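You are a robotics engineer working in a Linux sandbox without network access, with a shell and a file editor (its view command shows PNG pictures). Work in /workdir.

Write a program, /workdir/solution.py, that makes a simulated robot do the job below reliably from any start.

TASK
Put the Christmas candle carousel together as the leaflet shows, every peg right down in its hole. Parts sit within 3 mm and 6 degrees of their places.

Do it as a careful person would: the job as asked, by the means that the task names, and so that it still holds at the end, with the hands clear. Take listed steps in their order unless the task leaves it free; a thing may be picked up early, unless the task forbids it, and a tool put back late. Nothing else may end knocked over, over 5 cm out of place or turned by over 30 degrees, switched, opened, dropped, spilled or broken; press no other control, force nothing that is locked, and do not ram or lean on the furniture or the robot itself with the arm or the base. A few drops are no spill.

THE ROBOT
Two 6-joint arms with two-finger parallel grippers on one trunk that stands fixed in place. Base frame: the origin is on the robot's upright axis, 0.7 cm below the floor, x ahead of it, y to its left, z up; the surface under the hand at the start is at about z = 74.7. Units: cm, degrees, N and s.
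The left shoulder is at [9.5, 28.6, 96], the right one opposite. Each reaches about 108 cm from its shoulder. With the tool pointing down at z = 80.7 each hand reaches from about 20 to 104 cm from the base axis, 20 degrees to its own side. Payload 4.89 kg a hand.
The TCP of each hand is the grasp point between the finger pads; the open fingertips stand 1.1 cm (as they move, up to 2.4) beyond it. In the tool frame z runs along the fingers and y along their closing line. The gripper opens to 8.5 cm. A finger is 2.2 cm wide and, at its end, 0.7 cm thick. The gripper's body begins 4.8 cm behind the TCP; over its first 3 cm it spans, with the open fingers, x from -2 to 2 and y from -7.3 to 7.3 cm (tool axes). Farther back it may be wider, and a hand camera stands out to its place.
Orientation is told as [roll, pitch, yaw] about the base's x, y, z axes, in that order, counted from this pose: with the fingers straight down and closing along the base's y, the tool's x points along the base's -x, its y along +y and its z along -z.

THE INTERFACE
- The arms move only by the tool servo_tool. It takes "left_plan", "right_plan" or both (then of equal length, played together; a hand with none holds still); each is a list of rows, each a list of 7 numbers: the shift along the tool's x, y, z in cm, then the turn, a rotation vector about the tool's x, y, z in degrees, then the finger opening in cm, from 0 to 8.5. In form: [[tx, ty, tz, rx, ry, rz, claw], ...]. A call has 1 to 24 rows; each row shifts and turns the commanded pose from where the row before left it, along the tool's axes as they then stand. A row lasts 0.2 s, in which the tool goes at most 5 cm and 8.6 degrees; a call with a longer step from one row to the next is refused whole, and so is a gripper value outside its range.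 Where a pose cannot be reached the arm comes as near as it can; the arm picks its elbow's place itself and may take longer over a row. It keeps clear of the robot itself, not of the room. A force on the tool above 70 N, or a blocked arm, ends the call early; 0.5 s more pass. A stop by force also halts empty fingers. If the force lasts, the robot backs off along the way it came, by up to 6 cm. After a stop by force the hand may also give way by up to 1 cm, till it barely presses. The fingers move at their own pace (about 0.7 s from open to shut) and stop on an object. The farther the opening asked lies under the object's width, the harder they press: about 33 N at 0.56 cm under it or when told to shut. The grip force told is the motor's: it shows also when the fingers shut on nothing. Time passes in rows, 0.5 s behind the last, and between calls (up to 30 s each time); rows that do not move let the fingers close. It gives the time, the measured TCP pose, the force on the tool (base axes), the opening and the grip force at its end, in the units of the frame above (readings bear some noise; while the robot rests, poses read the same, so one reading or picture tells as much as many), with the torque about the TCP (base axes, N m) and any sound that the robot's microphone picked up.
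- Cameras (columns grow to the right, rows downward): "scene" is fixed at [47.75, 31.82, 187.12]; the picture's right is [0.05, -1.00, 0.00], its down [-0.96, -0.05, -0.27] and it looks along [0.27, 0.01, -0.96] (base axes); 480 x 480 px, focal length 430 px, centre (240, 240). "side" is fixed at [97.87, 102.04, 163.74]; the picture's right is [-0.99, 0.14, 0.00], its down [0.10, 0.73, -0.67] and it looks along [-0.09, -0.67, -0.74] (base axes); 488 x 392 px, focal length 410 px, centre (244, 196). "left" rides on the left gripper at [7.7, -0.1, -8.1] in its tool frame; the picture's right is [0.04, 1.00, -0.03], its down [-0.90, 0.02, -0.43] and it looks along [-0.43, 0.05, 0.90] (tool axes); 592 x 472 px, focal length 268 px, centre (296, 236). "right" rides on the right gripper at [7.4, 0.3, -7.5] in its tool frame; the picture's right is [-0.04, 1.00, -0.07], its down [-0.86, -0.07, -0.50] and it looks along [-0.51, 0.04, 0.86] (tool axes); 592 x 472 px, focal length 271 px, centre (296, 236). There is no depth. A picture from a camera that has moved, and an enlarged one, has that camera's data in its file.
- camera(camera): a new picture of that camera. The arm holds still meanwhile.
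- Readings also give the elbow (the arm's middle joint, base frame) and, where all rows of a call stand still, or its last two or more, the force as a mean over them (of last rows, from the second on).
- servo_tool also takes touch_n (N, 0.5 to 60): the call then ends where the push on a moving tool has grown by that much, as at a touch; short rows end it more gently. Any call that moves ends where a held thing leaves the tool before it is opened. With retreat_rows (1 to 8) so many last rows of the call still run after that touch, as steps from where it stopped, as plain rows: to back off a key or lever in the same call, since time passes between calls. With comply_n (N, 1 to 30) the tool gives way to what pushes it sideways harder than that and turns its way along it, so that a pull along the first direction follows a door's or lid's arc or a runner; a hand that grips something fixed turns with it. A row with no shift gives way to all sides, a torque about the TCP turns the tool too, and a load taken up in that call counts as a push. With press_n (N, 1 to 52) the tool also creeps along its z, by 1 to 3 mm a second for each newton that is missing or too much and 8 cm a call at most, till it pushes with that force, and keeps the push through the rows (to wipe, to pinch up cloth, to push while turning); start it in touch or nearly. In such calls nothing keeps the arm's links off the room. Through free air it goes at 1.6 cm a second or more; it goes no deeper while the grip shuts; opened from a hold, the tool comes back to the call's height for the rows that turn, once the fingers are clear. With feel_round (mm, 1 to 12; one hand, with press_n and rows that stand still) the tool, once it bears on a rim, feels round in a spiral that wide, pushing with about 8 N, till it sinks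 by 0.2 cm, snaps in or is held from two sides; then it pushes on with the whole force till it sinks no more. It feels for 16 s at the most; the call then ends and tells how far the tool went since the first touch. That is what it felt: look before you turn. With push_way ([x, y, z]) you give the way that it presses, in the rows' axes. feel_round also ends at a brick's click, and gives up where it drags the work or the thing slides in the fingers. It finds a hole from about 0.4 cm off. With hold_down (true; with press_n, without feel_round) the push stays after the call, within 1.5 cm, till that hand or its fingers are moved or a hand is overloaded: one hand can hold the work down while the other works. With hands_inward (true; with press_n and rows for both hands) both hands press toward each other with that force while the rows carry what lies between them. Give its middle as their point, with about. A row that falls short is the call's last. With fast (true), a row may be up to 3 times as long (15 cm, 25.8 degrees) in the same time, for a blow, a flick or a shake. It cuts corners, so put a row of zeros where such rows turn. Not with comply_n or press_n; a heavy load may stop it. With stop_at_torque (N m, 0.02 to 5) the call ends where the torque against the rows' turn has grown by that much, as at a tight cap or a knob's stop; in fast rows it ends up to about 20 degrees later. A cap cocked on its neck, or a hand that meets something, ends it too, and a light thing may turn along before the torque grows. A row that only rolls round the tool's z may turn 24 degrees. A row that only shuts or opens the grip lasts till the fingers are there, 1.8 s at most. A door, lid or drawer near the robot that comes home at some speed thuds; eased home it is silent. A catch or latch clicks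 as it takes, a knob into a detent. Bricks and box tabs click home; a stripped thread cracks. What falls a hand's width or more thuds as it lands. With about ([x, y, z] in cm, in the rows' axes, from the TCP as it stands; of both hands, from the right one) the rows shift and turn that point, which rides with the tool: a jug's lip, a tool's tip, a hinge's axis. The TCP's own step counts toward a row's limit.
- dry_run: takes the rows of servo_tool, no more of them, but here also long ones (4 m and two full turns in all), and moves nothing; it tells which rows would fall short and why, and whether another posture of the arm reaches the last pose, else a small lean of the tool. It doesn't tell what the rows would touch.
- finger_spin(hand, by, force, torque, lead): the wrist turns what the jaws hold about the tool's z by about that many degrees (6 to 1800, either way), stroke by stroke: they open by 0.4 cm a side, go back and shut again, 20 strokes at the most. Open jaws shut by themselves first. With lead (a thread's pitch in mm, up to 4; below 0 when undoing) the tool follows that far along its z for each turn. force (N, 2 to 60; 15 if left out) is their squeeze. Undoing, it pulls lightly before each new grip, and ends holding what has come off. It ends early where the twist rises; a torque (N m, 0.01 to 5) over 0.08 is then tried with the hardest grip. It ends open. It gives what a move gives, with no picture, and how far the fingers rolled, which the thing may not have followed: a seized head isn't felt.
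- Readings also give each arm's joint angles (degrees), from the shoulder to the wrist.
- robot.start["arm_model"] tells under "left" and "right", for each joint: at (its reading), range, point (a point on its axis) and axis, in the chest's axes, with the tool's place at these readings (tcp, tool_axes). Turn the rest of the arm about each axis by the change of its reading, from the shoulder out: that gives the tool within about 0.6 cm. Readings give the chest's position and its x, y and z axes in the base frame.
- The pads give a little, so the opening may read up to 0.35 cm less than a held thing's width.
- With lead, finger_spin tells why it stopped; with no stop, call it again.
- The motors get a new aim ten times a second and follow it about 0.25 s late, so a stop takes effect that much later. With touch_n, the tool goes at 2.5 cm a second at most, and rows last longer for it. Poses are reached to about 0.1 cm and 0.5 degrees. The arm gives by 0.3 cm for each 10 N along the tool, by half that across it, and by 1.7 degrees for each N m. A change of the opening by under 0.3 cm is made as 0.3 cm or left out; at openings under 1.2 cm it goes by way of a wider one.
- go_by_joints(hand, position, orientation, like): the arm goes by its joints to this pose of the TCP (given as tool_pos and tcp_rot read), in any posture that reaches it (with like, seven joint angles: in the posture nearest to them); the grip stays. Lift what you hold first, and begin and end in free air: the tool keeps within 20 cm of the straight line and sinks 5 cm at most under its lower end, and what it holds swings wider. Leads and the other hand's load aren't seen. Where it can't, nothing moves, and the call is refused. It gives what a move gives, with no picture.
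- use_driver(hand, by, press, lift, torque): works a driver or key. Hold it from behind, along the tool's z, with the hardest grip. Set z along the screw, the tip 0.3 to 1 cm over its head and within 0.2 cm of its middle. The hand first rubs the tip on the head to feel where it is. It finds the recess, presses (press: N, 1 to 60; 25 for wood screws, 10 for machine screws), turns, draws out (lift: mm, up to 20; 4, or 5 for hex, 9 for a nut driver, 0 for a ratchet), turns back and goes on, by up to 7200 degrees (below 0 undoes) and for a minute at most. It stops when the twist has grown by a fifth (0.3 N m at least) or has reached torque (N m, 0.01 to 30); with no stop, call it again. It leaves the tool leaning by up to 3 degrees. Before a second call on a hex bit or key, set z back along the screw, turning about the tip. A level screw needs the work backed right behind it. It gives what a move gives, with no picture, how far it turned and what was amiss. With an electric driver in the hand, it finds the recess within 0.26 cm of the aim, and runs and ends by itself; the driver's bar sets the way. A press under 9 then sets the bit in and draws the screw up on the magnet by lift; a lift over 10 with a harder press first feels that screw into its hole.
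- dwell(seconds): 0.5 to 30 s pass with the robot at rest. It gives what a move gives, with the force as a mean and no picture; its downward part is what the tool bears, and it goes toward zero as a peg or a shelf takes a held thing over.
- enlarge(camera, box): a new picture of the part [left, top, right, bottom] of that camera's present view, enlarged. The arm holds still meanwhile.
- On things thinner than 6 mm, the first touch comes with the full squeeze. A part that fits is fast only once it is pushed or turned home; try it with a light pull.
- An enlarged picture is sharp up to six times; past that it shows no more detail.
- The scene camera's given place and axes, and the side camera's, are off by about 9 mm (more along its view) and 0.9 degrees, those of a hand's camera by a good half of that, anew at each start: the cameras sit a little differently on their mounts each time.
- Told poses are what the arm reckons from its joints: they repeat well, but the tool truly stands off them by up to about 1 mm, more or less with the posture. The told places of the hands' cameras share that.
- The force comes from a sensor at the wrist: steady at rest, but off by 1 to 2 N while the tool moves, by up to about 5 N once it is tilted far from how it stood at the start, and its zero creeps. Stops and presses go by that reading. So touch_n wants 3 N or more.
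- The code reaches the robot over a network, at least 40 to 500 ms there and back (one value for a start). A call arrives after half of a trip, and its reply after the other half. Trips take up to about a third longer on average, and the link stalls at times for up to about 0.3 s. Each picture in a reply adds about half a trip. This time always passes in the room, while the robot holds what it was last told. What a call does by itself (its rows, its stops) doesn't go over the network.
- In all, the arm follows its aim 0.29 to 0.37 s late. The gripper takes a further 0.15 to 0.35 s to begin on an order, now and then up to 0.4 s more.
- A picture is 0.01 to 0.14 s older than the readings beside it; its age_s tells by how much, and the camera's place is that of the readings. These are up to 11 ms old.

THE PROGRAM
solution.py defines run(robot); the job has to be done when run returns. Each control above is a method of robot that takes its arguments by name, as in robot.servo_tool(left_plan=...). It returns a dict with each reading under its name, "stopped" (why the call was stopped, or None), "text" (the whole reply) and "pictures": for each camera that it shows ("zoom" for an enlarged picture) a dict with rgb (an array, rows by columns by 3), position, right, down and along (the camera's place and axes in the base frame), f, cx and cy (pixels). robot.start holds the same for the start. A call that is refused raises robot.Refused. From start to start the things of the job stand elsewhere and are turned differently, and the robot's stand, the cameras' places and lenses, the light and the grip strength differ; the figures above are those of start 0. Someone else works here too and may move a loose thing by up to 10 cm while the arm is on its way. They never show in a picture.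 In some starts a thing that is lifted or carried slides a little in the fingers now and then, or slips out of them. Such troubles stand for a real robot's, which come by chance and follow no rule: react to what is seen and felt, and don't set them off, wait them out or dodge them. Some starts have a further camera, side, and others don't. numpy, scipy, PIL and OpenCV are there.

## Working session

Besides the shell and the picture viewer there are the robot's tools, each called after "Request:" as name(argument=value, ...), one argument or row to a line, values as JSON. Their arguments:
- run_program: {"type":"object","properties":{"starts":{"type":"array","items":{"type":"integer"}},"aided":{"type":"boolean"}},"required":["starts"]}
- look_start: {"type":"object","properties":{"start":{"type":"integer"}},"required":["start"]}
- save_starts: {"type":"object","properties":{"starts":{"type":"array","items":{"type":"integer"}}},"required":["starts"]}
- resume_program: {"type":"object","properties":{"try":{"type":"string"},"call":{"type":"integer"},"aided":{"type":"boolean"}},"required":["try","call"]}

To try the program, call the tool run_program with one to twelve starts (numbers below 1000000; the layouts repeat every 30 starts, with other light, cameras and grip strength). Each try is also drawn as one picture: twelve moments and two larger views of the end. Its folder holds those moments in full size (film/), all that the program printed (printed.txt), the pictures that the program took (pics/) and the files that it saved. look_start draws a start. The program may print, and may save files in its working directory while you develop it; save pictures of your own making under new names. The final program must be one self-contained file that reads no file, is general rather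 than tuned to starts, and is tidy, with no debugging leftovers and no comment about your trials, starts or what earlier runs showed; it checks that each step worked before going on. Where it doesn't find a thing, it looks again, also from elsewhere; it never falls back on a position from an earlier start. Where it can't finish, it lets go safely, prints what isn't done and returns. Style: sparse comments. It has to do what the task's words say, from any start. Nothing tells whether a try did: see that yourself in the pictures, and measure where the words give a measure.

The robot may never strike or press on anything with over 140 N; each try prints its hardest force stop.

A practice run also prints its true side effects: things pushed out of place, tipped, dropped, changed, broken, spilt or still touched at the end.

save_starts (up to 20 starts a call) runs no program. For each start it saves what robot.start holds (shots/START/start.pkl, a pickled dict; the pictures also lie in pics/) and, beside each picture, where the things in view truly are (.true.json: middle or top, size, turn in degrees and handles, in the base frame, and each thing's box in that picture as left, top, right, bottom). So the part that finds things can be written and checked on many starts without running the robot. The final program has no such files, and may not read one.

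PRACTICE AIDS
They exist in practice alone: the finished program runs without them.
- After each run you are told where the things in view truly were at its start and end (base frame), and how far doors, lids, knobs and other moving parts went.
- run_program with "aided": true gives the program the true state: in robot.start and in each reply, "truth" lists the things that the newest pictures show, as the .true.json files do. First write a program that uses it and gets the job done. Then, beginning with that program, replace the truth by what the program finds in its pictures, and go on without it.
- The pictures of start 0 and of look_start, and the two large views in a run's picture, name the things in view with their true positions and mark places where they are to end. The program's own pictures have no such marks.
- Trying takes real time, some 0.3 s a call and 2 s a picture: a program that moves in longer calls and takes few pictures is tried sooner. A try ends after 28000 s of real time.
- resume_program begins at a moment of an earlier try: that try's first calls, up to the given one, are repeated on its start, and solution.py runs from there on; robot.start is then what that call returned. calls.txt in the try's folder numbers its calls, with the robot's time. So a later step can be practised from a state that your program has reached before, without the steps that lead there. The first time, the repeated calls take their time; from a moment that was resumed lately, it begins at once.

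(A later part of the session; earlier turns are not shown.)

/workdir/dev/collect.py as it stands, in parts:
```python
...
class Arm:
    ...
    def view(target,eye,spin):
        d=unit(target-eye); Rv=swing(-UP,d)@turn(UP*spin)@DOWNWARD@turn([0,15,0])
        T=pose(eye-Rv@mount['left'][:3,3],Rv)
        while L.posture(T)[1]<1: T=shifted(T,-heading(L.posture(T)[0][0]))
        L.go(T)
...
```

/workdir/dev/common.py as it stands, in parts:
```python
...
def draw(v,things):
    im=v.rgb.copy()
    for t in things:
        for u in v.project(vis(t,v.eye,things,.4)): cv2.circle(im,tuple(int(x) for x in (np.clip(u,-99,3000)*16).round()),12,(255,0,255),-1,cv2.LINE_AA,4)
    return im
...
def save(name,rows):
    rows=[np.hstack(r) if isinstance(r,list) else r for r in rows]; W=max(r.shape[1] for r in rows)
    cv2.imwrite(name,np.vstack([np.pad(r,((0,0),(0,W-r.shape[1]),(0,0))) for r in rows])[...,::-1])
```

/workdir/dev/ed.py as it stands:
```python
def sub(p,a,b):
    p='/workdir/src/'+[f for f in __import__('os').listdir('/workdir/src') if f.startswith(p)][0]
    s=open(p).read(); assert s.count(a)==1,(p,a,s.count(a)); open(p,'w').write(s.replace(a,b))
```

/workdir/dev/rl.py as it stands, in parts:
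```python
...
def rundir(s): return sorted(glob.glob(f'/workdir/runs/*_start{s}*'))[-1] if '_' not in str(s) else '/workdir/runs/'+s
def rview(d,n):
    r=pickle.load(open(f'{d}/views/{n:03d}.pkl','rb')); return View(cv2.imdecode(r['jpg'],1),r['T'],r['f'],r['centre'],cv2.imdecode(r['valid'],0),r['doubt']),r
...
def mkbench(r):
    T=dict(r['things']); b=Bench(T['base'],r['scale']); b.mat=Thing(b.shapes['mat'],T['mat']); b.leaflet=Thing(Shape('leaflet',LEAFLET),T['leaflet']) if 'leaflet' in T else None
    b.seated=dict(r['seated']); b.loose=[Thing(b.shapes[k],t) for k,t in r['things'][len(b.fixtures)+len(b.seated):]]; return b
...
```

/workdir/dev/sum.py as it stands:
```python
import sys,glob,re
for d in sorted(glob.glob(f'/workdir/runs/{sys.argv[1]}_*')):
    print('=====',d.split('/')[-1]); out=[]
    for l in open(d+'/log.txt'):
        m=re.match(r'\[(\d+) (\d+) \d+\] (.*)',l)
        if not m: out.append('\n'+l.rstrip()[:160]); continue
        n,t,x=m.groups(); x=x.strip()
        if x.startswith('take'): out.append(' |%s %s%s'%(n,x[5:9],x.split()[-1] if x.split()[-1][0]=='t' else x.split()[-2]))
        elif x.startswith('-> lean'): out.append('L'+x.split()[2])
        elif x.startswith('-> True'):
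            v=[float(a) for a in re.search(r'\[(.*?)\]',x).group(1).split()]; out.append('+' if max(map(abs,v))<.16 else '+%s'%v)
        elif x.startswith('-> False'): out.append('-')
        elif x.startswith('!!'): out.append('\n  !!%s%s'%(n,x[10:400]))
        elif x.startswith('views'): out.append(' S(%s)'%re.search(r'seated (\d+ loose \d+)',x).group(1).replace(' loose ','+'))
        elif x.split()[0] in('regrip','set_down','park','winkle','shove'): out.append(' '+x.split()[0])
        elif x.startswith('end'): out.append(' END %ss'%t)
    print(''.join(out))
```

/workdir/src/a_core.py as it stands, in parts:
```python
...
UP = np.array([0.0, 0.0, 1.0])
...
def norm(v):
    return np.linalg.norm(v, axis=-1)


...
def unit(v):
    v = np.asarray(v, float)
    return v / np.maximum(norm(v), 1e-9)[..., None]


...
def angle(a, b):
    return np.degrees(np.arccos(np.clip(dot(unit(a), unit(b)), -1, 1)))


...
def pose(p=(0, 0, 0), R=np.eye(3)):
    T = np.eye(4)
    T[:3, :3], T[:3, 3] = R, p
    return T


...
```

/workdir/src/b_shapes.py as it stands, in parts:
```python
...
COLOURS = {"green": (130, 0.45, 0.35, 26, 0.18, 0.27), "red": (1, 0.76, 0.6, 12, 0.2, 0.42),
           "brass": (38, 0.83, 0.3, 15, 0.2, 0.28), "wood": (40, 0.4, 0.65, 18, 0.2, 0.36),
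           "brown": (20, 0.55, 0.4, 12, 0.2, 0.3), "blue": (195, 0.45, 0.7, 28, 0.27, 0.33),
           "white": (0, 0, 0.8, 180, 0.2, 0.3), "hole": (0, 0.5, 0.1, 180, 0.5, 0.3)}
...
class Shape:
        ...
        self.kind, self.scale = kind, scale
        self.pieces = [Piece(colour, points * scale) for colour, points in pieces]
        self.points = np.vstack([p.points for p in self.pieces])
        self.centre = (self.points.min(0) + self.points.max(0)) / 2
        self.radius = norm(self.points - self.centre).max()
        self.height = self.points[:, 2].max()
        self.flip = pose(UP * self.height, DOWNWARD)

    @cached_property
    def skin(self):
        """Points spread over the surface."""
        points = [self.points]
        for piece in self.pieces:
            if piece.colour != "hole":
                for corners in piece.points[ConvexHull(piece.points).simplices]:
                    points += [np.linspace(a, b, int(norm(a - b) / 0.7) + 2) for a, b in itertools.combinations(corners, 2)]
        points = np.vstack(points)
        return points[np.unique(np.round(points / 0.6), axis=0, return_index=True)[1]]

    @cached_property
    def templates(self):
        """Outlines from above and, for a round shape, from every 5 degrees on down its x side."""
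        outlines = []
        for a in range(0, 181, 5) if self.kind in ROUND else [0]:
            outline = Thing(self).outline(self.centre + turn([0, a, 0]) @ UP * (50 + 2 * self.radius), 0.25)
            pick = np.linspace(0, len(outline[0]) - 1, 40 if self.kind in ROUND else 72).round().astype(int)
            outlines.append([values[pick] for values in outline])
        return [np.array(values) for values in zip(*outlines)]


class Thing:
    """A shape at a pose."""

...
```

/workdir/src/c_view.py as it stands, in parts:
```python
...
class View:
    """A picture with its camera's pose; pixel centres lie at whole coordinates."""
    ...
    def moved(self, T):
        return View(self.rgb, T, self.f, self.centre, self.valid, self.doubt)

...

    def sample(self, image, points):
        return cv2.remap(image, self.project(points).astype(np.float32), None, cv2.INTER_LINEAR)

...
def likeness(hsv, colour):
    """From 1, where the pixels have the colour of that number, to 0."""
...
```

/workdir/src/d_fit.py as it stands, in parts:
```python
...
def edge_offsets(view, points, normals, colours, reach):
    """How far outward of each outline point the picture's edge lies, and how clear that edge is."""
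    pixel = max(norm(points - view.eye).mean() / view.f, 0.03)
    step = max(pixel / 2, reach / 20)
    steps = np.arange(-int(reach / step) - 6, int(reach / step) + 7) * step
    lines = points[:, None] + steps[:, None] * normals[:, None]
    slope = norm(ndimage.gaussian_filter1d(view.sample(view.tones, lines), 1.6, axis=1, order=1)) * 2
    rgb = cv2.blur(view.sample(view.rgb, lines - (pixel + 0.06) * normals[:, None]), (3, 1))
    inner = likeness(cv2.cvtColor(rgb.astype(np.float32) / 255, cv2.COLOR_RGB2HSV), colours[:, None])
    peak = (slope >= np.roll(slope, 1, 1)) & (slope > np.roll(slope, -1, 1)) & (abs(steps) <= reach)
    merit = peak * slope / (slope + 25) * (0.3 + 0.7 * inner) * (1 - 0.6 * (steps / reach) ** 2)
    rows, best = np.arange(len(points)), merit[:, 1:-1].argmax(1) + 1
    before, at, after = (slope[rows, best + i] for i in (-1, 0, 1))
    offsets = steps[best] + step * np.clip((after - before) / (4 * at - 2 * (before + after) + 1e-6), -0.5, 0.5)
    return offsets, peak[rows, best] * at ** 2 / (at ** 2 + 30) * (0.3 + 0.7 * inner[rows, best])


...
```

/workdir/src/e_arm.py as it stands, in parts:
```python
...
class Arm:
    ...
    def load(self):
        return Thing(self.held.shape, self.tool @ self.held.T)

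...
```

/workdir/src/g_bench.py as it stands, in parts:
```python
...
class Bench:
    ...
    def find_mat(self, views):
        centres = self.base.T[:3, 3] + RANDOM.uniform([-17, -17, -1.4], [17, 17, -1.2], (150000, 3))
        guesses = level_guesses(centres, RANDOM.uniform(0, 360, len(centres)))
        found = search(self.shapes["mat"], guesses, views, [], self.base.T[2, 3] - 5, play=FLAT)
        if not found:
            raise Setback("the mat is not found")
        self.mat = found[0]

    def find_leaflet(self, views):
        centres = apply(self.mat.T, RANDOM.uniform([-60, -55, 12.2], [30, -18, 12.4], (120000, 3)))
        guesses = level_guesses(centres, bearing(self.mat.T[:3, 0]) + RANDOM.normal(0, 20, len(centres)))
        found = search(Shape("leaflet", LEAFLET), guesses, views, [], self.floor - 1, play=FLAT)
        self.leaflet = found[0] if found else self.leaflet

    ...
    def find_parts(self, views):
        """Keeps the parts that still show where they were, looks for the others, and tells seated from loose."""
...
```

Request:
run_program(
  starts=[110,122,129,130,131,139,144,148],
)

```text
start 110: the program ran to its end; ended at 3540 s after 2229 calls; force stops 0; side effects: none; picture: runs/015_start110/film.png
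truly, at the start (base frame, cm): carousel fan middle [111.4, 40.8, 77.7], turned -170.0 degrees; carousel roof middle [89.9, 30.6, 76.5], turned -131.0 degrees; snowman turntable middle [109.1, 19.2, 83.9], turned -50.0 degrees; carousel base middle [95.7, 11.4, 76.2], turned -48.0 degrees; carousel pillar middle [85.9, -5.7, 81.6], turned -70.0 degrees; candle holder middle [54.8, 0.4, 75.2], turned -141.0 degrees; carousel candle middle [79.3, 0.8, 78.5], turned -175.0 degrees; wooden fir tree middle [57.7, -7.7, 78.4], turned 101.0 degrees; carousel pillar middle [81.0, -10.6, 81.6], turned -154.0 degrees; candle holder middle [79.9, 22.1, 76.6], turned 174.0 degrees; carousel candle middle [73.9, -4.8, 78.5], turned 140.0 degrees; wooden fir tree middle [76.7, 7.1, 78.4], turned -18.0 degrees; carousel pillar middle [76.1, -15.4, 81.6], turned -135.0 degrees; candle holder middle [62.3, 4.6, 76.6], turned 48.0 degrees; carousel candle middle [71.3, -10.5, 78.5], turned -135.0 degrees; wooden fir tree middle [87.0, -1.8, 78.4], turned 37.0 degrees
truly, at the end (base frame, cm): carousel fan middle [111.4, 40.8, 77.7], turned -170.0 degrees; carousel roof middle [89.9, 30.5, 76.5], turned -131.0 degrees; snowman turntable middle [95.8, 11.3, 84.7], turned -44.0 degrees; carousel base middle [95.8, 11.4, 76.2], turned -48.0 degrees; carousel pillar middle [101.3, 11.1, 82.3], turned -121.0 degrees; candle holder middle [54.8, 0.4, 75.2], turned -141.0 degrees; carousel candle middle [79.3, 0.8, 78.5], turned -175.0 degrees; wooden fir tree middle [101.3, 16.3, 79.3], turned 170.0 degrees; carousel pillar middle [96.0, 16.9, 82.3], turned -152.0 degrees; candle holder middle [69.8, 18.7, 75.4], turned 174.0 degrees; carousel candle middle [73.9, -4.8, 78.5], turned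 140.0 degrees; wooden fir tree middle [85.3, 20.8, 76.3], turned 49.0 degrees; carousel pillar middle [95.5, 5.9, 82.3], turned -88.0 degrees; candle holder middle [62.3, 4.6, 76.6], turned 48.0 degrees; carousel candle middle [71.3, -10.5, 78.5], turned -135.0 degrees; wooden fir tree middle [90.9, 16.8, 79.3], turned 9.0 degrees
Looking again: the tree is no longer where it was
Not done: tree, holder, holder, holder, holder, candle, candle, candle, candle, roof, fan

start 122: the program ran to its end; ended at 720 s after 532 calls; force stops 0; side effects: none; picture: runs/015_start122/film.png
truly, at the start (base frame, cm): carousel fan middle [103.5, 67.1, 78.5], turned 167.0 degrees; carousel roof middle [87.1, 54.2, 77.4], turned 43.0 degrees; snowman turntable middle [90.1, 37.5, 84.6], turned -177.0 degrees; carousel base middle [70.8, 45.0, 77.1], turned 134.0 degrees; carousel pillar middle [72.7, 18.9, 82.4], turned -134.0 degrees; candle holder middle [85.3, 24.8, 76.0], turned -161.0 degrees; carousel candle middle [65.3, 25.4, 79.3], turned -68.0 degrees; wooden fir tree middle [47.8, 5.1, 78.1], turned -58.0 degrees; carousel pillar middle [67.9, 14.0, 82.4], turned -90.0 degrees; candle holder middle [52.7, 23.4, 77.5], turned 86.0 degrees; carousel candle middle [63.0, 18.7, 79.3], turned 77.0 degrees; wooden fir tree middle [66.5, 1.0, 76.0], turned 174.0 degrees; carousel pillar middle [61.5, 10.7, 82.2], turned 126.0 degrees; candle holder middle [45.8, 28.3, 76.0], turned 27.0 degrees; carousel candle middle [58.3, 13.8, 79.3], turned -145.0 degrees; wooden fir tree middle [43.3, 12.6, 79.2], turned 75.0 degrees
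truly, at the end (base frame, cm): carousel fan middle [74.4, 41.5, 95.1], turned 152.0 degrees; carousel roof middle [74.5, 41.5, 89.6], turned 44.0 degrees; snowman turntable middle [74.4, 41.5, 85.5], turned -169.0 degrees; carousel base middle [74.4, 41.5, 77.1], turned 134.0 degrees; carousel pillar middle [68.8, 41.6, 83.2], turned -118.0 degrees; candle holder middle [64.3, 41.7, 78.4], turned -60.0 degrees; carousel candle middle [74.6, 51.6, 81.7], turned -3.0 degrees; wooden fir tree middle [79.4, 36.2, 80.2], turned 58.0 degrees; carousel pillar middle [74.3, 35.9, 83.2], turned -5.0 degrees; candle holder middle [74.6, 51.6, 78.4], turned 159.0 degrees; carousel candle middle [64.3, 41.7, 81.7], turned 98.0 degrees; wooden fir tree middle [69.3, 46.7, 80.2], turned -72.0 degrees; carousel pillar middle [74.5, 47.0, 83.2], turned -141.0 degrees; candle holder middle [74.2, 31.4, 78.4], turned -27.0 degrees; carousel candle middle [84.4, 41.3, 81.7], turned -129.0 degrees; wooden fir tree middle [69.1, 36.4, 80.2], turned 133.0 degrees
Looking again: the fan has slipped out of the fingers
The carousel is complete.

start 129: the program ran to its end; ended at 889 s after 554 calls; force stops 0; side effects: none; picture: runs/015_start129/film.png
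truly, at the start (base frame, cm): carousel fan middle [111.1, 52.8, 78.2], turned 79.0 degrees; carousel roof middle [87.5, 59.7, 77.0], turned -44.0 degrees; snowman turntable middle [95.6, 36.6, 84.1], turned -90.0 degrees; carousel base middle [88.7, 24.6, 76.8], turned -34.0 degrees; carousel pillar middle [74.0, 12.8, 81.9], turned -135.0 degrees; candle holder middle [57.3, 11.9, 77.3], turned -22.0 degrees; carousel candle middle [70.8, 15.0, 79.0], turned 149.0 degrees; wooden fir tree middle [70.4, 38.4, 78.9], turned -14.0 degrees; carousel pillar middle [66.9, 8.9, 81.7], turned 17.0 degrees; candle holder middle [75.0, 32.4, 77.2], turned -136.0 degrees; carousel candle middle [64.8, 12.7, 79.0], turned -133.0 degrees; wooden fir tree middle [44.0, -1.5, 77.7], turned 32.0 degrees; carousel pillar middle [64.9, 3.5, 81.9], turned -135.0 degrees; candle holder middle [53.6, -9.1, 76.1], turned 77.0 degrees; carousel candle middle [60.2, 8.1, 79.0], turned 120.0 degrees; wooden fir tree middle [64.1, 31.7, 78.9], turned -155.0 degrees
truly, at the end (base frame, cm): carousel fan middle [81.8, 29.5, 93.9], turned 73.0 degrees; carousel roof middle [81.8, 29.6, 88.7], turned -125.0 degrees; snowman turntable middle [81.8, 29.5, 84.8], turned -96.0 degrees; carousel base middle [81.8, 29.5, 76.8], turned -35.0 degrees; carousel pillar middle [86.9, 30.5, 82.6], turned -117.0 degrees; candle holder middle [80.1, 39.0, 78.1], turned -34.0 degrees; carousel candle middle [91.2, 31.2, 81.2], turned 143.0 degrees; wooden fir tree middle [77.9, 23.8, 79.8], turned 30.0 degrees; carousel pillar middle [76.6, 28.6, 82.6], turned 33.0 degrees; candle holder middle [91.3, 31.2, 78.1], turned -101.0 degrees; carousel candle middle [72.4, 27.8, 81.2], turned -118.0 degrees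; wooden fir tree middle [87.6, 25.6, 79.8], turned -149.0 degrees; carousel pillar middle [82.8, 24.4, 82.6], turned 126.0 degrees; candle holder middle [72.4, 27.8, 78.1], turned 113.0 degrees; carousel candle middle [80.1, 38.9, 81.2], turned 84.0 degrees; wooden fir tree middle [76.1, 33.5, 79.8], turned 156.0 degrees
Looking again: the base can't be pushed
Looking again: a tree is not found
The carousel is complete.

start 130: the program ran to its end; ended at 1144 s after 998 calls; force stops 0; side effects: none; picture: runs/015_start130/film.png
truly, at the start (base frame, cm): carousel fan middle [108.4, 57.6, 78.3], turned -5.0 degrees; carousel roof middle [84.3, 45.3, 77.2], turned 141.0 degrees; snowman turntable middle [99.3, 31.9, 84.1], turned -71.0 degrees; carousel base middle [90.8, 17.2, 76.6], turned 40.0 degrees; carousel pillar middle [76.1, 10.4, 82.0], turned 127.0 degrees; candle holder middle [54.2, 10.8, 77.3], turned 71.0 degrees; carousel candle middle [71.3, 14.7, 79.1], turned 57.0 degrees; wooden fir tree middle [75.1, 46.8, 77.8], turned 63.0 degrees; carousel pillar middle [71.8, 5.5, 82.0], turned 43.0 degrees; candle holder middle [68.1, 33.9, 77.3], turned 9.0 degrees; carousel candle middle [66.9, 9.8, 79.1], turned 174.0 degrees; wooden fir tree middle [44.5, 7.7, 79.0], turned 177.0 degrees; carousel pillar middle [67.4, 0.6, 82.0], turned -134.0 degrees; candle holder middle [62.4, 32.6, 76.2], turned 74.0 degrees; carousel candle middle [62.5, 5.0, 79.1], turned 170.0 degrees; wooden fir tree middle [50.8, -4.1, 77.8], turned -67.0 degrees
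truly, at the end (base frame, cm): carousel fan middle [81.4, 28.0, 94.1], turned -14.0 degrees; carousel roof middle [81.4, 28.0, 88.9], turned 130.0 degrees; snowman turntable middle [81.4, 28.0, 85.0], turned -58.0 degrees; carousel base middle [81.3, 28.0, 76.9], turned 40.0 degrees; carousel pillar middle [76.1, 28.5, 82.8], turned 145.0 degrees; candle holder middle [91.0, 27.1, 78.2], turned 107.0 degrees; carousel candle middle [80.4, 18.4, 81.3], turned 101.0 degrees; wooden fir tree middle [75.9, 23.6, 79.9], turned 129.0 degrees; carousel pillar middle [86.6, 27.5, 82.8], turned 57.0 degrees; candle holder middle [82.2, 37.7, 78.2], turned -77.0 degrees; carousel candle middle [91.0, 27.1, 81.3], turned -151.0 degrees; wooden fir tree middle [76.9, 33.4, 79.9], turned 159.0 degrees; carousel pillar middle [81.9, 33.3, 82.8], turned -39.0 degrees; candle holder middle [71.7, 28.9, 78.2], turned 70.0 degrees; carousel candle middle [71.7, 28.9, 81.3], turned 56.0 degrees; wooden fir tree middle [86.7, 32.5, 79.9], turned 172.0 degrees
Looking again: the base can't be pushed
Looking again: the holder is no longer where it was
Looking again: the tree is no longer where it was
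Looking again: the tree is no longer where it was
Looking again: the tree is no longer where it was
Looking again: the tree is no longer where it was
Looking again: the roof is no longer where it was
Looking again: a tree is not found
Looking again: a tree is not found
Looking again: a tree is not found
Looking again: a tree is not found
Looking again: a tree is not found
Looking again: a tree is not found
Not done: tree

start 131: the program ran to its end; ended at 801 s after 486 calls; force stops 0; side effects: none; picture: runs/015_start131/film.png
truly, at the start (base frame, cm): carousel fan middle [111.8, 39.4, 77.4], turned -51.0 degrees; carousel roof middle [91.6, 37.2, 76.3], turned 113.0 degrees; snowman turntable middle [98.0, 27.8, 83.6], turned -126.0 degrees; carousel base middle [86.8, 16.8, 76.0], turned -136.0 degrees; carousel pillar middle [79.6, -1.9, 81.2], turned -65.0 degrees; candle holder middle [50.7, -9.1, 76.4], turned 3.0 degrees; carousel candle middle [73.3, 4.8, 78.2], turned 60.0 degrees; wooden fir tree middle [77.4, 30.5, 78.1], turned -122.0 degrees; carousel pillar middle [72.1, -2.9, 81.2], turned -89.0 degrees; candle holder middle [72.0, 9.1, 76.4], turned 80.0 degrees; carousel candle middle [68.3, 0.0, 78.2], turned 130.0 degrees; wooden fir tree middle [44.6, -3.3, 78.1], turned -70.0 degrees; carousel pillar middle [68.0, -9.8, 81.4], turned -136.0 degrees; candle holder middle [67.5, 4.1, 76.4], turned -23.0 degrees; carousel candle middle [63.3, -4.8, 78.2], turned -157.0 degrees; wooden fir tree middle [51.0, -3.6, 78.1], turned -115.0 degrees
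truly, at the end (base frame, cm): carousel fan middle [80.6, 23.0, 94.2], turned -45.0 degrees; carousel roof middle [80.6, 23.1, 88.6], turned 135.0 degrees; snowman turntable middle [80.5, 23.0, 84.5], turned -115.0 degrees; carousel base middle [80.5, 23.0, 76.0], turned -135.0 degrees; carousel pillar middle [80.5, 17.5, 82.1], turned -111.0 degrees; candle holder middle [90.7, 23.0, 77.3], turned -114.0 degrees; carousel candle middle [80.5, 12.8, 80.6], turned 14.0 degrees; wooden fir tree middle [75.3, 17.8, 79.1], turned -86.0 degrees; carousel pillar middle [80.5, 28.7, 82.1], turned -132.0 degrees; candle holder middle [80.6, 33.2, 77.3], turned 84.0 degrees; carousel candle middle [70.3, 23.1, 80.6], turned 140.0 degrees; wooden fir tree middle [85.8, 28.2, 79.1], turned -172.0 degrees; carousel pillar middle [86.1, 23.0, 82.1], turned -114.0 degrees; candle holder middle [80.5, 12.8, 77.3], turned 89.0 degrees; carousel candle middle [80.6, 33.2, 80.6], turned -64.0 degrees; wooden fir tree middle [85.7, 17.8, 79.1], turned 100.0 degrees
The carousel is complete.

start 139: the program did not end by itself; ended at 76 s after 59 calls; force stops 0; side effects: the hand isn't clear of cc base; picture: runs/015_start139/film.png
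truly, at the start (base frame, cm): carousel fan middle [109.7, 45.8, 76.7], turned -143.0 degrees; carousel roof middle [91.1, 42.0, 75.6], turned 148.0 degrees; snowman turntable middle [91.3, 14.4, 82.7], turned -73.0 degrees; carousel base middle [76.3, 28.3, 75.3], turned -130.0 degrees; carousel pillar middle [80.4, 4.6, 80.4], turned -46.0 degrees; candle holder middle [59.9, 23.6, 74.3], turned -117.0 degrees; carousel candle middle [74.4, 11.5, 77.5], turned -138.0 degrees; wooden fir tree middle [55.5, -16.0, 74.2], turned 129.0 degrees; carousel pillar middle [74.2, 1.9, 80.6], turned 47.0 degrees; candle holder middle [51.0, 3.1, 75.7], turned -146.0 degrees; carousel candle middle [68.1, 8.8, 77.5], turned 171.0 degrees; wooden fir tree middle [79.3, 10.6, 77.4], turned 0.0 degrees; carousel pillar middle [66.8, -1.8, 80.4], turned 13.0 degrees; candle holder middle [58.5, 1.3, 75.4], turned -156.0 degrees; carousel candle middle [63.0, 3.5, 77.5], turned 163.0 degrees; wooden fir tree middle [51.4, -2.2, 77.4], turned -36.0 degrees
truly, at the end (base frame, cm): carousel fan middle [109.7, 45.8, 76.7], turned -143.0 degrees; carousel roof middle [91.1, 42.0, 75.6], turned 148.0 degrees; snowman turntable middle [91.3, 14.4, 82.7], turned -73.0 degrees; carousel base middle [78.6, 26.4, 75.3], turned -130.0 degrees; carousel pillar middle [80.4, 4.6, 80.4], turned -46.0 degrees; candle holder middle [59.9, 23.6, 74.3], turned -117.0 degrees; carousel candle middle [74.4, 11.5, 77.5], turned -138.0 degrees; wooden fir tree middle [55.5, -16.0, 74.2], turned 129.0 degrees; carousel pillar middle [74.2, 1.9, 80.6], turned 47.0 degrees; candle holder middle [51.0, 3.1, 75.7], turned -146.0 degrees; carousel candle middle [68.1, 8.8, 77.5], turned 171.0 degrees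; wooden fir tree middle [79.3, 10.6, 77.4], turned 0.0 degrees; carousel pillar middle [66.8, -1.8, 80.4], turned 13.0 degrees; candle holder middle [58.5, 1.3, 75.4], turned -156.0 degrees; carousel candle middle [63.0, 3.5, 77.5], turned 163.0 degrees; wooden fir tree middle [51.4, -2.2, 77.4], turned -36.0 degrees

start 144: the program ran to its end; ended at 776 s after 486 calls; force stops 0; side effects: none; picture: runs/015_start144/film.png
truly, at the start (base frame, cm): carousel fan middle [110.8, 54.2, 77.6], turned -45.0 degrees; carousel roof middle [91.4, 42.5, 76.4], turned -140.0 degrees; snowman turntable middle [101.6, 35.5, 83.5], turned -58.0 degrees; carousel base middle [92.6, 18.4, 76.1], turned 58.0 degrees; carousel pillar middle [75.6, 8.4, 81.3], turned 37.0 degrees; candle holder middle [57.1, 25.9, 75.4], turned 171.0 degrees; carousel candle middle [71.1, 13.3, 78.3], turned 149.0 degrees; wooden fir tree middle [65.6, 28.6, 78.2], turned 151.0 degrees; carousel pillar middle [70.7, 3.9, 81.3], turned 157.0 degrees; candle holder middle [75.8, 36.7, 76.5], turned 157.0 degrees; carousel candle middle [66.1, 8.8, 78.3], turned -131.0 degrees; wooden fir tree middle [69.2, 29.0, 78.2], turned -113.0 degrees; carousel pillar middle [65.7, -0.7, 81.3], turned 130.0 degrees; candle holder middle [71.0, 17.2, 76.5], turned -169.0 degrees; carousel candle middle [61.2, 4.3, 78.3], turned -95.0 degrees; wooden fir tree middle [49.3, 8.2, 78.2], turned 169.0 degrees
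truly, at the end (base frame, cm): carousel fan middle [81.4, 25.8, 93.8], turned -51.0 degrees; carousel roof middle [81.4, 25.8, 88.4], turned -123.0 degrees; snowman turntable middle [81.3, 25.8, 84.4], turned -56.0 degrees; carousel base middle [81.4, 25.8, 76.1], turned 57.0 degrees; carousel pillar middle [76.1, 24.7, 82.1], turned 53.0 degrees; candle holder middle [91.1, 27.8, 77.5], turned -101.0 degrees; carousel candle middle [83.5, 16.1, 80.6], turned 113.0 degrees; wooden fir tree middle [77.5, 19.8, 79.2], turned -160.0 degrees; carousel pillar middle [82.5, 20.5, 82.1], turned 117.0 degrees; candle holder middle [83.5, 16.1, 77.5], turned -133.0 degrees; carousel candle middle [71.7, 23.8, 80.6], turned -111.0 degrees; wooden fir tree middle [87.4, 21.9, 79.2], turned 30.0 degrees; carousel pillar middle [86.7, 26.9, 82.1], turned 153.0 degrees; candle holder middle [79.3, 35.4, 77.5], turned 59.0 degrees; carousel candle middle [91.1, 27.8, 80.6], turned -86.0 degrees; wooden fir tree middle [75.4, 29.8, 79.2], turned 134.0 degrees
The carousel is complete.

start 148: the program did not end by itself; ended at 66 s after 55 calls; force stops 0; side effects: none; picture: runs/015_start148/film.png
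truly, at the start (base frame, cm): carousel fan middle [108.2, 47.7, 78.4], turned 11.0 degrees; carousel roof middle [83.2, 53.9, 77.1], turned 157.0 degrees; snowman turntable middle [100.5, 29.1, 83.1], turned 131.0 degrees; carousel base middle [86.5, 23.3, 77.0], turned 136.0 degrees; carousel pillar middle [72.9, 13.0, 81.9], turned 79.0 degrees; candle holder middle [52.8, 25.0, 76.2], turned -44.0 degrees; carousel candle middle [69.8, 15.4, 79.1], turned -148.0 degrees; wooden fir tree middle [70.7, 38.3, 79.0], turned -7.0 degrees; carousel pillar middle [70.9, 3.5, 81.9], turned 26.0 degrees; candle holder middle [50.2, -1.1, 77.3], turned -17.0 degrees; carousel candle middle [65.1, 10.7, 79.1], turned -29.0 degrees; wooden fir tree middle [62.4, 28.7, 79.0], turned -107.0 degrees; carousel pillar middle [65.2, 1.3, 82.1], turned -77.0 degrees; candle holder middle [48.2, 20.3, 76.0], turned 123.0 degrees; carousel candle middle [60.5, 6.0, 79.1], turned -53.0 degrees; wooden fir tree middle [58.4, 30.6, 77.9], turned -173.0 degrees
truly, at the end (base frame, cm): carousel fan middle [108.2, 47.7, 78.4], turned 11.0 degrees; carousel roof middle [83.2, 53.9, 77.1], turned 157.0 degrees; snowman turntable middle [100.5, 29.1, 83.1], turned 131.0 degrees; carousel base middle [86.5, 23.3, 77.0], turned 136.0 degrees; carousel pillar middle [72.9, 13.0, 81.9], turned 79.0 degrees; candle holder middle [52.8, 25.0, 76.2], turned -44.0 degrees; carousel candle middle [69.8, 15.4, 79.1], turned -148.0 degrees; wooden fir tree middle [70.7, 38.3, 79.0], turned -7.0 degrees; carousel pillar middle [70.9, 3.5, 81.9], turned 26.0 degrees; candle holder middle [50.2, -1.1, 77.3], turned -17.0 degrees; carousel candle middle [65.1, 10.7, 79.1], turned -29.0 degrees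; wooden fir tree middle [62.4, 28.7, 79.0], turned -107.0 degrees; carousel pillar middle [65.2, 1.3, 82.1], turned -77.0 degrees; candle holder middle [48.2, 20.3, 76.0], turned 123.0 degrees; carousel candle middle [60.5, 6.0, 79.1], turned -53.0 degrees; wooden fir tree middle [58.4, 30.6, 77.9], turned -173.0 degrees
```

```bash
cd /workdir; python3 dev/sum.py 015 | cut -c1-1500; for s in 139 148; do cat runs/015_start$s/printed.txt | tail -5; tail -3 runs/015_start$s/log.txt | cut -c1-200; done; dmesg 2>/dev/null | tail -5; free -m
```

```text
===== 015_start110
 S(0+19) park |55 rooft0L0 set_down park |66 holdt1L0 set_down park |78 rooft0L0 set_down park |90 rooft0L0 set_down park |102 rooft0L0 set_down park |114 rooft0L0 set_down park |126 rooft0L0 set_down park |138 rooft0L0 set_down |150 turnt0L40+ |165 pillt0L5+ |180 pillt0L15+ |195 pillt0L25+ |210 pillt0L55+ |225 treet0L10+ |240 treet0L10-+ |263 treet0L60+ park |278 treet0L5 set_down park |291 treet0L0 set_down park |303 treet1L0 set_down park |315 treet1L0 set_down park |327 treet1L0 set_down park |339 treet1L0 set_down park |351 treet1L0 set_down park |363 treet1L1 set_down park |375 treet1L0 set_down park |387 treet1L0 set_down park |399 treet1L0 set_down park |411 treet1L0 set_down park |423 treet1L0 set_down park |435 treet1L0 set_down park |447 treet1L0 set_down S(8+11) park |500 treet0L0 set_down park |511 treet0L0 set_down park |523 treet0L0 set_down park |535 treet0L0 set_down park |547 treet0L0 set_down park |559 treet0L0 set_down park |571 treet0L0 set_down park |583 treet1L0 set_down park |595 treet0L0 set_down park |607 treet0L0 set_down park |619 treet0L0 set_down park |631 treet0L0 set_down park |643 treet0L0 set_down park |655 treet0L0 set_down park |667 treet0L0 set_down park |679 treet1L0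 set_down park |691 treet0L0 set_down park |703 treet0L0 set_down park |715 treet0L0 set_down park |727 treet0L0 set_down park |739 treet1L0 set_down park |751 treet0L0 set_down park |763 treet0L0 set_down S(8+11) park |816 treet0L0 set_down park |827 treet1L0 set_down park |8
  !!963 the tree is no longer where it was S(8+11) park |1004 treet100L100 set_down park |1015 treet100L105 set_down park |1027 treet100L100 set_down park |1039 treet100L100 set_down park |1051 treet100L100 set_down park |1063 treet100L100 set_down park |1075 treet100L100 set_down park |1087 treet100L110 set_down park |1099 treet99L100 set_down park |1111 treet100L110 set_down park |1123 treet100L95 set_down park |1136 treet99L105 set_down park |1148 treet99L100 set_down park |1160 treet99L105 set_down park |1172 treet99L105 set_down park |1184 treet99L105 set_down park |1196 treet99L105 set_down park |1208 treet99L105 set_down park |1220 treet99L95 set_down park |1232 treet99L105 set_down park |1244 treet99L100 set_down park |1256 treet99L105 set_down park |1268 treet99L105 set_down S(8+11) park |1321 treet100L105 set_down park |1332 treet99L100 set_down park |1344 treet99L105 set_down park |1356 treet99L105 set_down park |1368 treet99L105 set_down park |1380 treet99L110 set_down park |1392 treet99L105 set_down park |1404 treet99L105 set_down park |1416 treet100L100 set_down park |1428 treet99L100 set_down park |1440 treet99L105 set_down park |1452 treet99L100 set_down park |1464 treet99L105 set_down park |1476 treet99L105 set_down park |1488 treet99L105 set_down park |1500 treet99L105 set_down park |1512 treet99L105 set_down park |1524 treet99L110 set_down park |1536 treet99L105 set_down park |1548 treet99L105 set_down park |1560 treet99L105 set_down park |1572 treet99L105 
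===== 015_start122
 S(0+19) park |53 turnt0L1 set_down S(0+19) |105 turnt0L0+ |119 pillt0L0+ |134 pillt0L0+ |149 pillt0L0+ |164 pillt0L0+ |179 treet0L10+ |195 treet0L10+ |210 treet1L10+ |226 treet100L95 regrip |244 treet71L35+ |261 holdt0L5+ |276 holdt1L5+ |291 holdt48L35+ |306 holdt48L25+ |321 candt2L0+ |336 candt2L5+ |351 candt1L0+ |366 candt1L0+ S(17+2) |417 rooft0L0+ |432 fan@t0L25 S(18+1) |478 fan@t3L30+ S(19+0) END 720s
===== 015_start129
 S(0+19) park |55 holdt0L0 set_down
  !!70 the base can't be pushed S(0+19) S(0+18) |150 turnt0L10+ |164 pillt0L0+ |179 pillt0L0+ |194 pillt0L0+ |210 pillt0L0+ |225 treet0L10+ |241 treet0L10+ |256 treet0L10+ S(8+11) |309 treet0L10+ |324 holdt0L5+ |341 holdt1L0+ |356 holdt1L0+ |371 holdt48L45+ |386 candt1L0+ |401 candt4L0+ |416 candt2L0+ |431 candt1L0+ S(17+2) |484 rooft12L0+ |500 fan@t0L40+ S(19+0) END 888s
===== 015_start130
 S(0+19) park |55 rooft1L0 set_down park |66 holdt1L0 set_down
  !!83 the base can't be pushed S(0+19) S(0+19) |163 turnt0L15+ |177 pillt180L0+ |192 pillt0
  !!196 the holder is no longer where it was S(2+17) |234 pillt0L5+ |248 pillt0
  !!252 the tree is no longer where it was S(3+16) |290 pillt0L0+ |304 pillt0
  !!308 the tree is no longer where it was S(4+15) |346 pillt0L0+ |360 treet1L10+ |376 treet0L10+ |392 treet0
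  !!396 the tree is no longer where it was S(7+12) |434 treet0L10+ |448 treet0
  !!452 the tree is no longer where it was S(8+11) |490 treet0L10+ |504 holdt0L5+ |519 holdt1L0+ |534 holdt2L0+ |549 holdt1L0+ |564 candt2L0+ |579 candt1L0+[-0.01, -0.06, -0.27] |594 candt2L5+ |609 candt2L5 regrip |643 candt71L35+ S(17+2) |698 rooft0L5+[-0.16, -0.07, -0.03] |713 fan@t0
  !!717 the roof is no longer where it was S(18+1) |755 fan@t0L35+ S(18+0) S(18+0) S(18+0) S(18+0) S(18+0) S(18+0) END 1144s
===== 015_start131
 S(0+19) park |55 treet0L0 set_down S(0+19) |112 turnt0L15+ |126 pillt0L0+ |141 pillt0L0+ |156 pillt0L0+ |171 pillt0L0+ |186 treet0L10+ |202 treet0L10+ |218 treet0L10+ |236 treet0L10+ |251 holdt1L5+ |267 holdt2L5+ |282 holdt1L5+ |297 holdt47L45+ |313 candt0L0+ |328 candt1L0+ |343 candt2L0+ |358 candt1L0+ S(17+2) |414 rooft1L0+ |429 fan@t0L40+ S(19+0) END 801s
===== 015_start139
 S(0+18)
===== 015_start144
 S(0+19) park |55 treet0L0 set_down park |66 holdt1L0 set_down S(0+19) |122 turnt0L20+ |136 pillt0L0+ |151 pillt0L0+ |166 pillt0L0+ |181 pillt0L0+ |196 treet1L10+ |212 treet1L10+ |228 treet0L10+ |243 treet1L10+ |258 holdt2L5+ |273 holdt1L0+ |288 holdt2L0+ |304 holdt0L0+ |319 candt1L0+ |334 candt0L0+ |349 candt1L0+ |364 candt1L0+ S(17+2) |417 rooft1L0+ |432 fan@t0L40+ S(19+0) END 776s
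===== 015_start148

[55 39 99] move_base
[57 72 123]    servo {'touch_n': 6}  F [0.1, 0.2, 0.5] w 8.53
[58 74 132]    servo {'touch_n': 18}  F [-1.3, 2.2, -0.1] w 8.53
[49 59 72]    fit aligned group [1] d [ 0.33 -0.19 -0.99] [-0.3 -0.1 -0. ] sup 0.70 shown 1.00
[55 59 90]    fit aligned group [16] d [-0.25 -0.08  0.64] [-0.1 -0.5  0.2] sup 0.52 shown 1.00
[55 59 90] find_parts 
               total        used        free      shared  buff/cache   available
Mem:            3983         366        3229          13         620        3617
Swap:              0           0           0
```

```bash
cd /workdir && cat > dev/replay.py <<'E'
# replay.py START : re-runs the first survey's search offline, from logged views
from rl import *
import resource
def rss(): return resource.getrusage(0).ru_maxrss//1024
def surveys(d): return sorted(glob.glob(d+'/survey*.pkl'),key=lambda x:int(x.split('survey')[-1][:-4]))
def sviews(d,r): return [rview(d,n)[0].moved(T) for n,T in zip(r['ids'],r['Ts'])]
if __name__=='__main__':
    d=rundir(sys.argv[1]); r=pickle.load(open(surveys(d)[int(sys.argv[2])],'rb')); b=mkbench(r); V=sviews(d,r)
    print('start',rss(),[v.rgb.shape for v in V])
    b.loose=[]; t=time.time(); b.find_parts(V); print('parts',rss(),time.time()-t,len(b.loose))
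    for p in b.loose: print(p.kind,p.centre,'t%.0f m%.2f'%(angle(p.axis,UP),p.mark),end='; ')
    b.find_mat(V[-2:-1]); print('mat',rss()); b.find_leaflet(V); print('leaf',rss())
E
python3 dev/replay.py 139 0; cat runs/015_start139/calls.txt | tail -3; ls -la runs/015_start148 runs/015_start139 | head -40; du -sh runs/015*; df -h /tmp /dev/shm
```

```text
start 141 [(944, 1184, 3), (944, 1184, 3), (944, 1184, 3), (944, 1184, 3), (944, 1184, 3), (1440, 1440, 3), (944, 1769, 3)]
parts 530 17.193588256835938 18
roof [91.16 42.08 75.4 ] t1 m0.64; turntable [91.44 14.44 82.51] t0 m0.58; tree [79.4  10.56 77.19] t1 m0.70; tree [51.42 -2.19 77.23] t1 m0.60; tree [55.03 15.57 77.22] t0 m0.59; tree [ 55.53 -16.03  74.01] t100 m0.56; candle [74.47 11.56 77.1 ] t2 m0.66; candle [59.84 -2.74 77.15] t2 m0.62; candle [63.11  3.5  77.29] t0 m0.51; candle [68.28  8.77 77.25] t1 m0.51; holder [51.03  3.08 75.51] t1 m0.70; holder [59.95 23.61 74.05] t47 m0.64; holder [42.52  7.09 74.02] t45 m0.60; holder [58.53  1.28 75.24] t49 m0.52; pillar [66.93 -1.84 80.21] t0 m0.70; pillar [80.55  4.56 80.18] t0 m0.68; pillar [74.32  1.9  80.42] t0 m0.68; pillar [64.55 -7.61 80.38] t0 m0.67; mat 530
leaf 530
57 71.5 s servo_tool
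58 74.4 s servo_tool
59 75.5 s servo_tool
runs/015_start139:
total 4236
drwxr-xr-x  5 agent agent    4096 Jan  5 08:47 .
drwxr-xr-x 46 agent agent    4096 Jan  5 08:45 ..
-rw-r--r--  1 agent agent    1087 Jan  1  1970 calls.txt
drwxr-xr-x  2 agent agent    4096 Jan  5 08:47 film
-rw-r--r--  1 agent agent 1259582 Jan  1  1970 film.png
-rw-r--r--  1 agent agent    3000 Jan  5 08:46 fits.pkl
-rw-r--r--  1 agent agent    1386 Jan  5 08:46 log.txt
drwxr-xr-x  2 agent agent    4096 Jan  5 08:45 pics
-rw-r--r--  1 agent agent       0 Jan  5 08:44 printed.txt
-rw-r--r--  1 agent agent   83311 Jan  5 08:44 solution.py
-rw-r--r--  1 agent agent 2946575 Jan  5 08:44 start.pkl
-rw-r--r--  1 agent agent    4839 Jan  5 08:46 survey55.pkl
drwxr-xr-x  2 agent agent    4096 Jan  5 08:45 views

runs/015_start148:
total 4252
drwxr-xr-x  5 agent agent    4096 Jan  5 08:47 .
drwxr-xr-x 46 agent agent    4096 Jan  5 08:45 ..
-rw-r--r--  1 agent agent    1006 Jan  1  1970 calls.txt
drwxr-xr-x  2 agent agent    4096 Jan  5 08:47 film
-rw-r--r--  1 agent agent 1282102 Jan  1  1970 film.png
-rw-r--r--  1 agent agent    2062 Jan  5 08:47 fits.pkl
-rw-r--r--  1 agent agent     327 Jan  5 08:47 log.txt
drwxr-xr-x  2 agent agent    4096 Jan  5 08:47 pics
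-rw-r--r--  1 agent agent       0 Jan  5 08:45 printed.txt
-rw-r--r--  1 agent agent   83311 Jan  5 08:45 solution.py
-rw-r--r--  1 agent agent 2946584 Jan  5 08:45 start.pkl
drwxr-xr-x  2 agent agent    4096 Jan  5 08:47 views
400M	runs/015_start110
148M	runs/015_start122
173M	runs/015_start129
325M	runs/015_start130
118M	runs/015_start131
28M	runs/015_start139
131M	runs/015_start144
32M	runs/015_start148
Filesystem      Size  Used Avail Use% Mounted on
/dev/vda        252G  5.5G   76G   7% /
tmpfs           3.9G     0  3.9G   0% /dev/shm
```

```bash
cd /workdir && python3 - <<'E'
import sys; sys.path.insert(0,'dev')
from ed import sub
sub('c','''    @cached_property
    def tones(self):
        return np.sqrt(self.rgb.astype(np.float32) + 10) * 23

    @cached_property
    def colours(self):
        """For each colour, how well each pixel has it."""
        hsv = cv2.cvtColor(cv2.blur(self.rgb, (2, 2)).astype(np.float32) / 255, cv2.COLOR_RGB2HSV)
        return np.array([(likeness(hsv, i) * 255).astype(np.uint8) for i in range(len(COLOURS))])

    @cached_property
    def edges(self):
        """For eight directions, how near each pixel lies to a clear edge across that direction."""
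        smooth = cv2.GaussianBlur(self.tones, (0, 0), 0.7)
        dx, dy = (cv2.Sobel(smooth, -1, *order, scale=1 / 8) for order in ((1, 0), (0, 1)))
        xx, yy, xy = (cv2.transform(a * b, np.ones((1, 3))) for a, b in ((dx, dx), (dy, dy), (dx, dy)))
        maps = []
        for a in np.arange(8) * np.pi / 4:
            along = ((xx - yy) * float(np.cos(a)) + xy * float(2 * np.sin(a))) / (xx + yy + 70)
            sharp = (np.maximum(along, 0) ** 2 * 255).astype(np.uint8)
            maps.append(sum(cv2.dilate(sharp, np.ones((k, k))) // 4 for k in (1, 3, 5, 9)))
        return np.array(maps)

''','''    def in_strips(self, work):
        """Eight maps of the picture, made strip by strip to spare memory."""
        maps = np.empty((8, *self.rgb.shape[:2]), np.uint8)
        for row in range(0, len(self.rgb), 128):
            maps[:, row:row + 128] = np.array(work(self.rgb[max(row - 8, 0):row + 136]))[:, min(row, 8):][:, :128]
        return maps

    @cached_property
    def colours(self):
        return self.in_strips(colour_maps)

    @cached_property
    def edges(self):
        return self.in_strips(edge_maps)


def tones(rgb):
    return np.sqrt(rgb.astype(np.float32) + 10) * 23


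def hues(rgb):
    return cv2.cvtColor(rgb.astype(np.float32) / 255, cv2.COLOR_RGB2HSV)


def colour_maps(rgb):
    """For each colour, how well each pixel has it."""
    hsv = hues(cv2.blur(rgb, (2, 2)))
    return [(likeness(hsv, i) * 255).astype(np.uint8) for i in range(len(COLOURS))]


def edge_maps(rgb):
    """For eight directions, how near each pixel lies to a clear edge across that direction."""
    smooth = cv2.GaussianBlur(tones(rgb), (0, 0), 0.7)
    dx, dy = (cv2.Sobel(smooth, -1, *order, scale=1 / 8) for order in ((1, 0), (0, 1)))
    xx, yy, xy = (cv2.transform(a * b, np.ones((1, 3))) for a, b in ((dx, dx), (dy, dy), (dx, dy)))
    maps = []
    for a in np.arange(8) * np.pi / 4:
        along = ((xx - yy) * float(np.cos(a)) + xy * float(2 * np.sin(a))) / (xx + yy + 70)
        sharp = (np.maximum(along, 0) ** 2 * 255).astype(np.uint8)
        maps.append(sum(cv2.dilate(sharp, np.ones((k, k))) // 4 for k in (1, 3, 5, 9)))
    return maps

''')
sub('c','''    def sample(self, image, points):
        return cv2.remap(image, ''','''    def sample(self, points):
        return cv2.remap(self.rgb, ''')
sub('d','view.sample(view.tones, lines)','tones(view.sample(lines))')
sub('d','''    rgb = cv2.blur(view.sample(view.rgb, lines - (pixel + 0.06) * normals[:, None]), (3, 1))
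    inner = likeness(cv2.cvtColor(rgb.astype(np.float32) / 255, cv2.COLOR_RGB2HSV), colours[:, None])
''','''    inner = likeness(hues(cv2.blur(view.sample(lines - (pixel + 0.06) * normals[:, None]), (3, 1))), colours[:, None])
''')
E
python3 dev/replay.py 139 0; python3 -c "
import resource,numpy,cv2;print(resource.getrusage(0).ru_maxrss//1024)
import scipy.optimize,scipy.ndimage,scipy.spatial;print(resource.getrusage(0).ru_maxrss//1024)"; W=590 C=3 python3 dev/rl.py 139 2 8 1 16 4 10
```

```text
start 142 [(944, 1184, 3), (944, 1184, 3), (944, 1184, 3), (944, 1184, 3), (944, 1184, 3), (1440, 1440, 3), (944, 1769, 3)]
parts 375 20.013710737228394 18
roof [91.16 42.08 75.4 ] t1 m0.64; turntable [91.44 14.44 82.51] t0 m0.58; tree [79.4  10.56 77.19] t1 m0.70; tree [51.42 -2.19 77.23] t1 m0.59; tree [55.03 15.57 77.22] t0 m0.59; tree [ 55.53 -16.03  74.01] t100 m0.56; candle [74.47 11.56 77.09] t2 m0.66; candle [59.84 -2.75 77.16] t2 m0.62; candle [68.28  8.76 77.25] t1 m0.51; candle [63.11  3.5  77.28] t1 m0.50; holder [51.03  3.08 75.51] t1 m0.70; holder [59.95 23.61 74.05] t47 m0.64; holder [42.52  7.09 74.02] t45 m0.60; holder [58.53  1.29 75.24] t50 m0.52; pillar [66.93 -1.84 80.21] t0 m0.70; pillar [80.55  4.56 80.18] t0 m0.68; pillar [74.32  1.9  80.42] t0 m0.67; pillar [64.55 -7.61 80.38] t0 m0.67; mat 375
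leaf 375
42
90Traceback (most recent call last):
  File "/workdir/dev/rl.py", line 18, in <module>
    v,r=rview(d,n); b=mkbench(r); hand=Thing(gripper(round(r['width']*10)),r['tool']); things=b.things+([hand] if r['cam']!='left' else [])
                      ~~~~~~~^^^
  File "/workdir/dev/rl.py", line 11, in mkbench
    T=dict(r['things']); b=Bench(T['base'],r['scale']); b.mat=Thing(b.shapes['mat'],T['mat']); b.leaflet=Thing(Shape('leaflet',LEAFLET),T['leaflet']) if 'leaflet' in T else None
TypeError: 'NoneType' object is not iterable
```

```bash
cd /workdir && cat > dev/sv.py <<'E'
# sv.py START k [x y z r] : survey k's views with fitted things (whole, or crops round a point)
from replay import *
d=rundir(sys.argv[1]); r=pickle.load(open(surveys(d)[int(sys.argv[2])],'rb')); b=mkbench(r); V=sviews(d,r); S=int(os.environ.get('S',240))
def look(v,c,R,S):
    ahead=unit(c-v.eye); right=unit(np.cross(ahead,UP)); Rm=np.c_[right,np.cross(ahead,right),ahead]; f=S/2/R*norm(c-v.eye); K=lambda f,c:np.array([[f,0,c[0]],[0,f,c[1]],[0,0,1]])
    return View(cv2.warpPerspective(v.rgb,K(f,[S/2]*2)@Rm.T@v.T[:3,:3]@np.linalg.inv(K(v.f,v.centre)),(S,S),flags=cv2.INTER_CUBIC),pose(v.eye,Rm),f,[S/2]*2,None)
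a=np.array(sys.argv[3:],float).reshape(-1,4); rows=[]
for q in a:
    W=[look(v,q[:3],q[3],S) for v in V]; rows+=[[w.rgb for w in W],[draw(w,b.things) for w in W]]
save('v/a.png',rows)
E
python3 dev/sv.py 139 0 109.7 45.8 76.7 14
```

```text
(no output)
```

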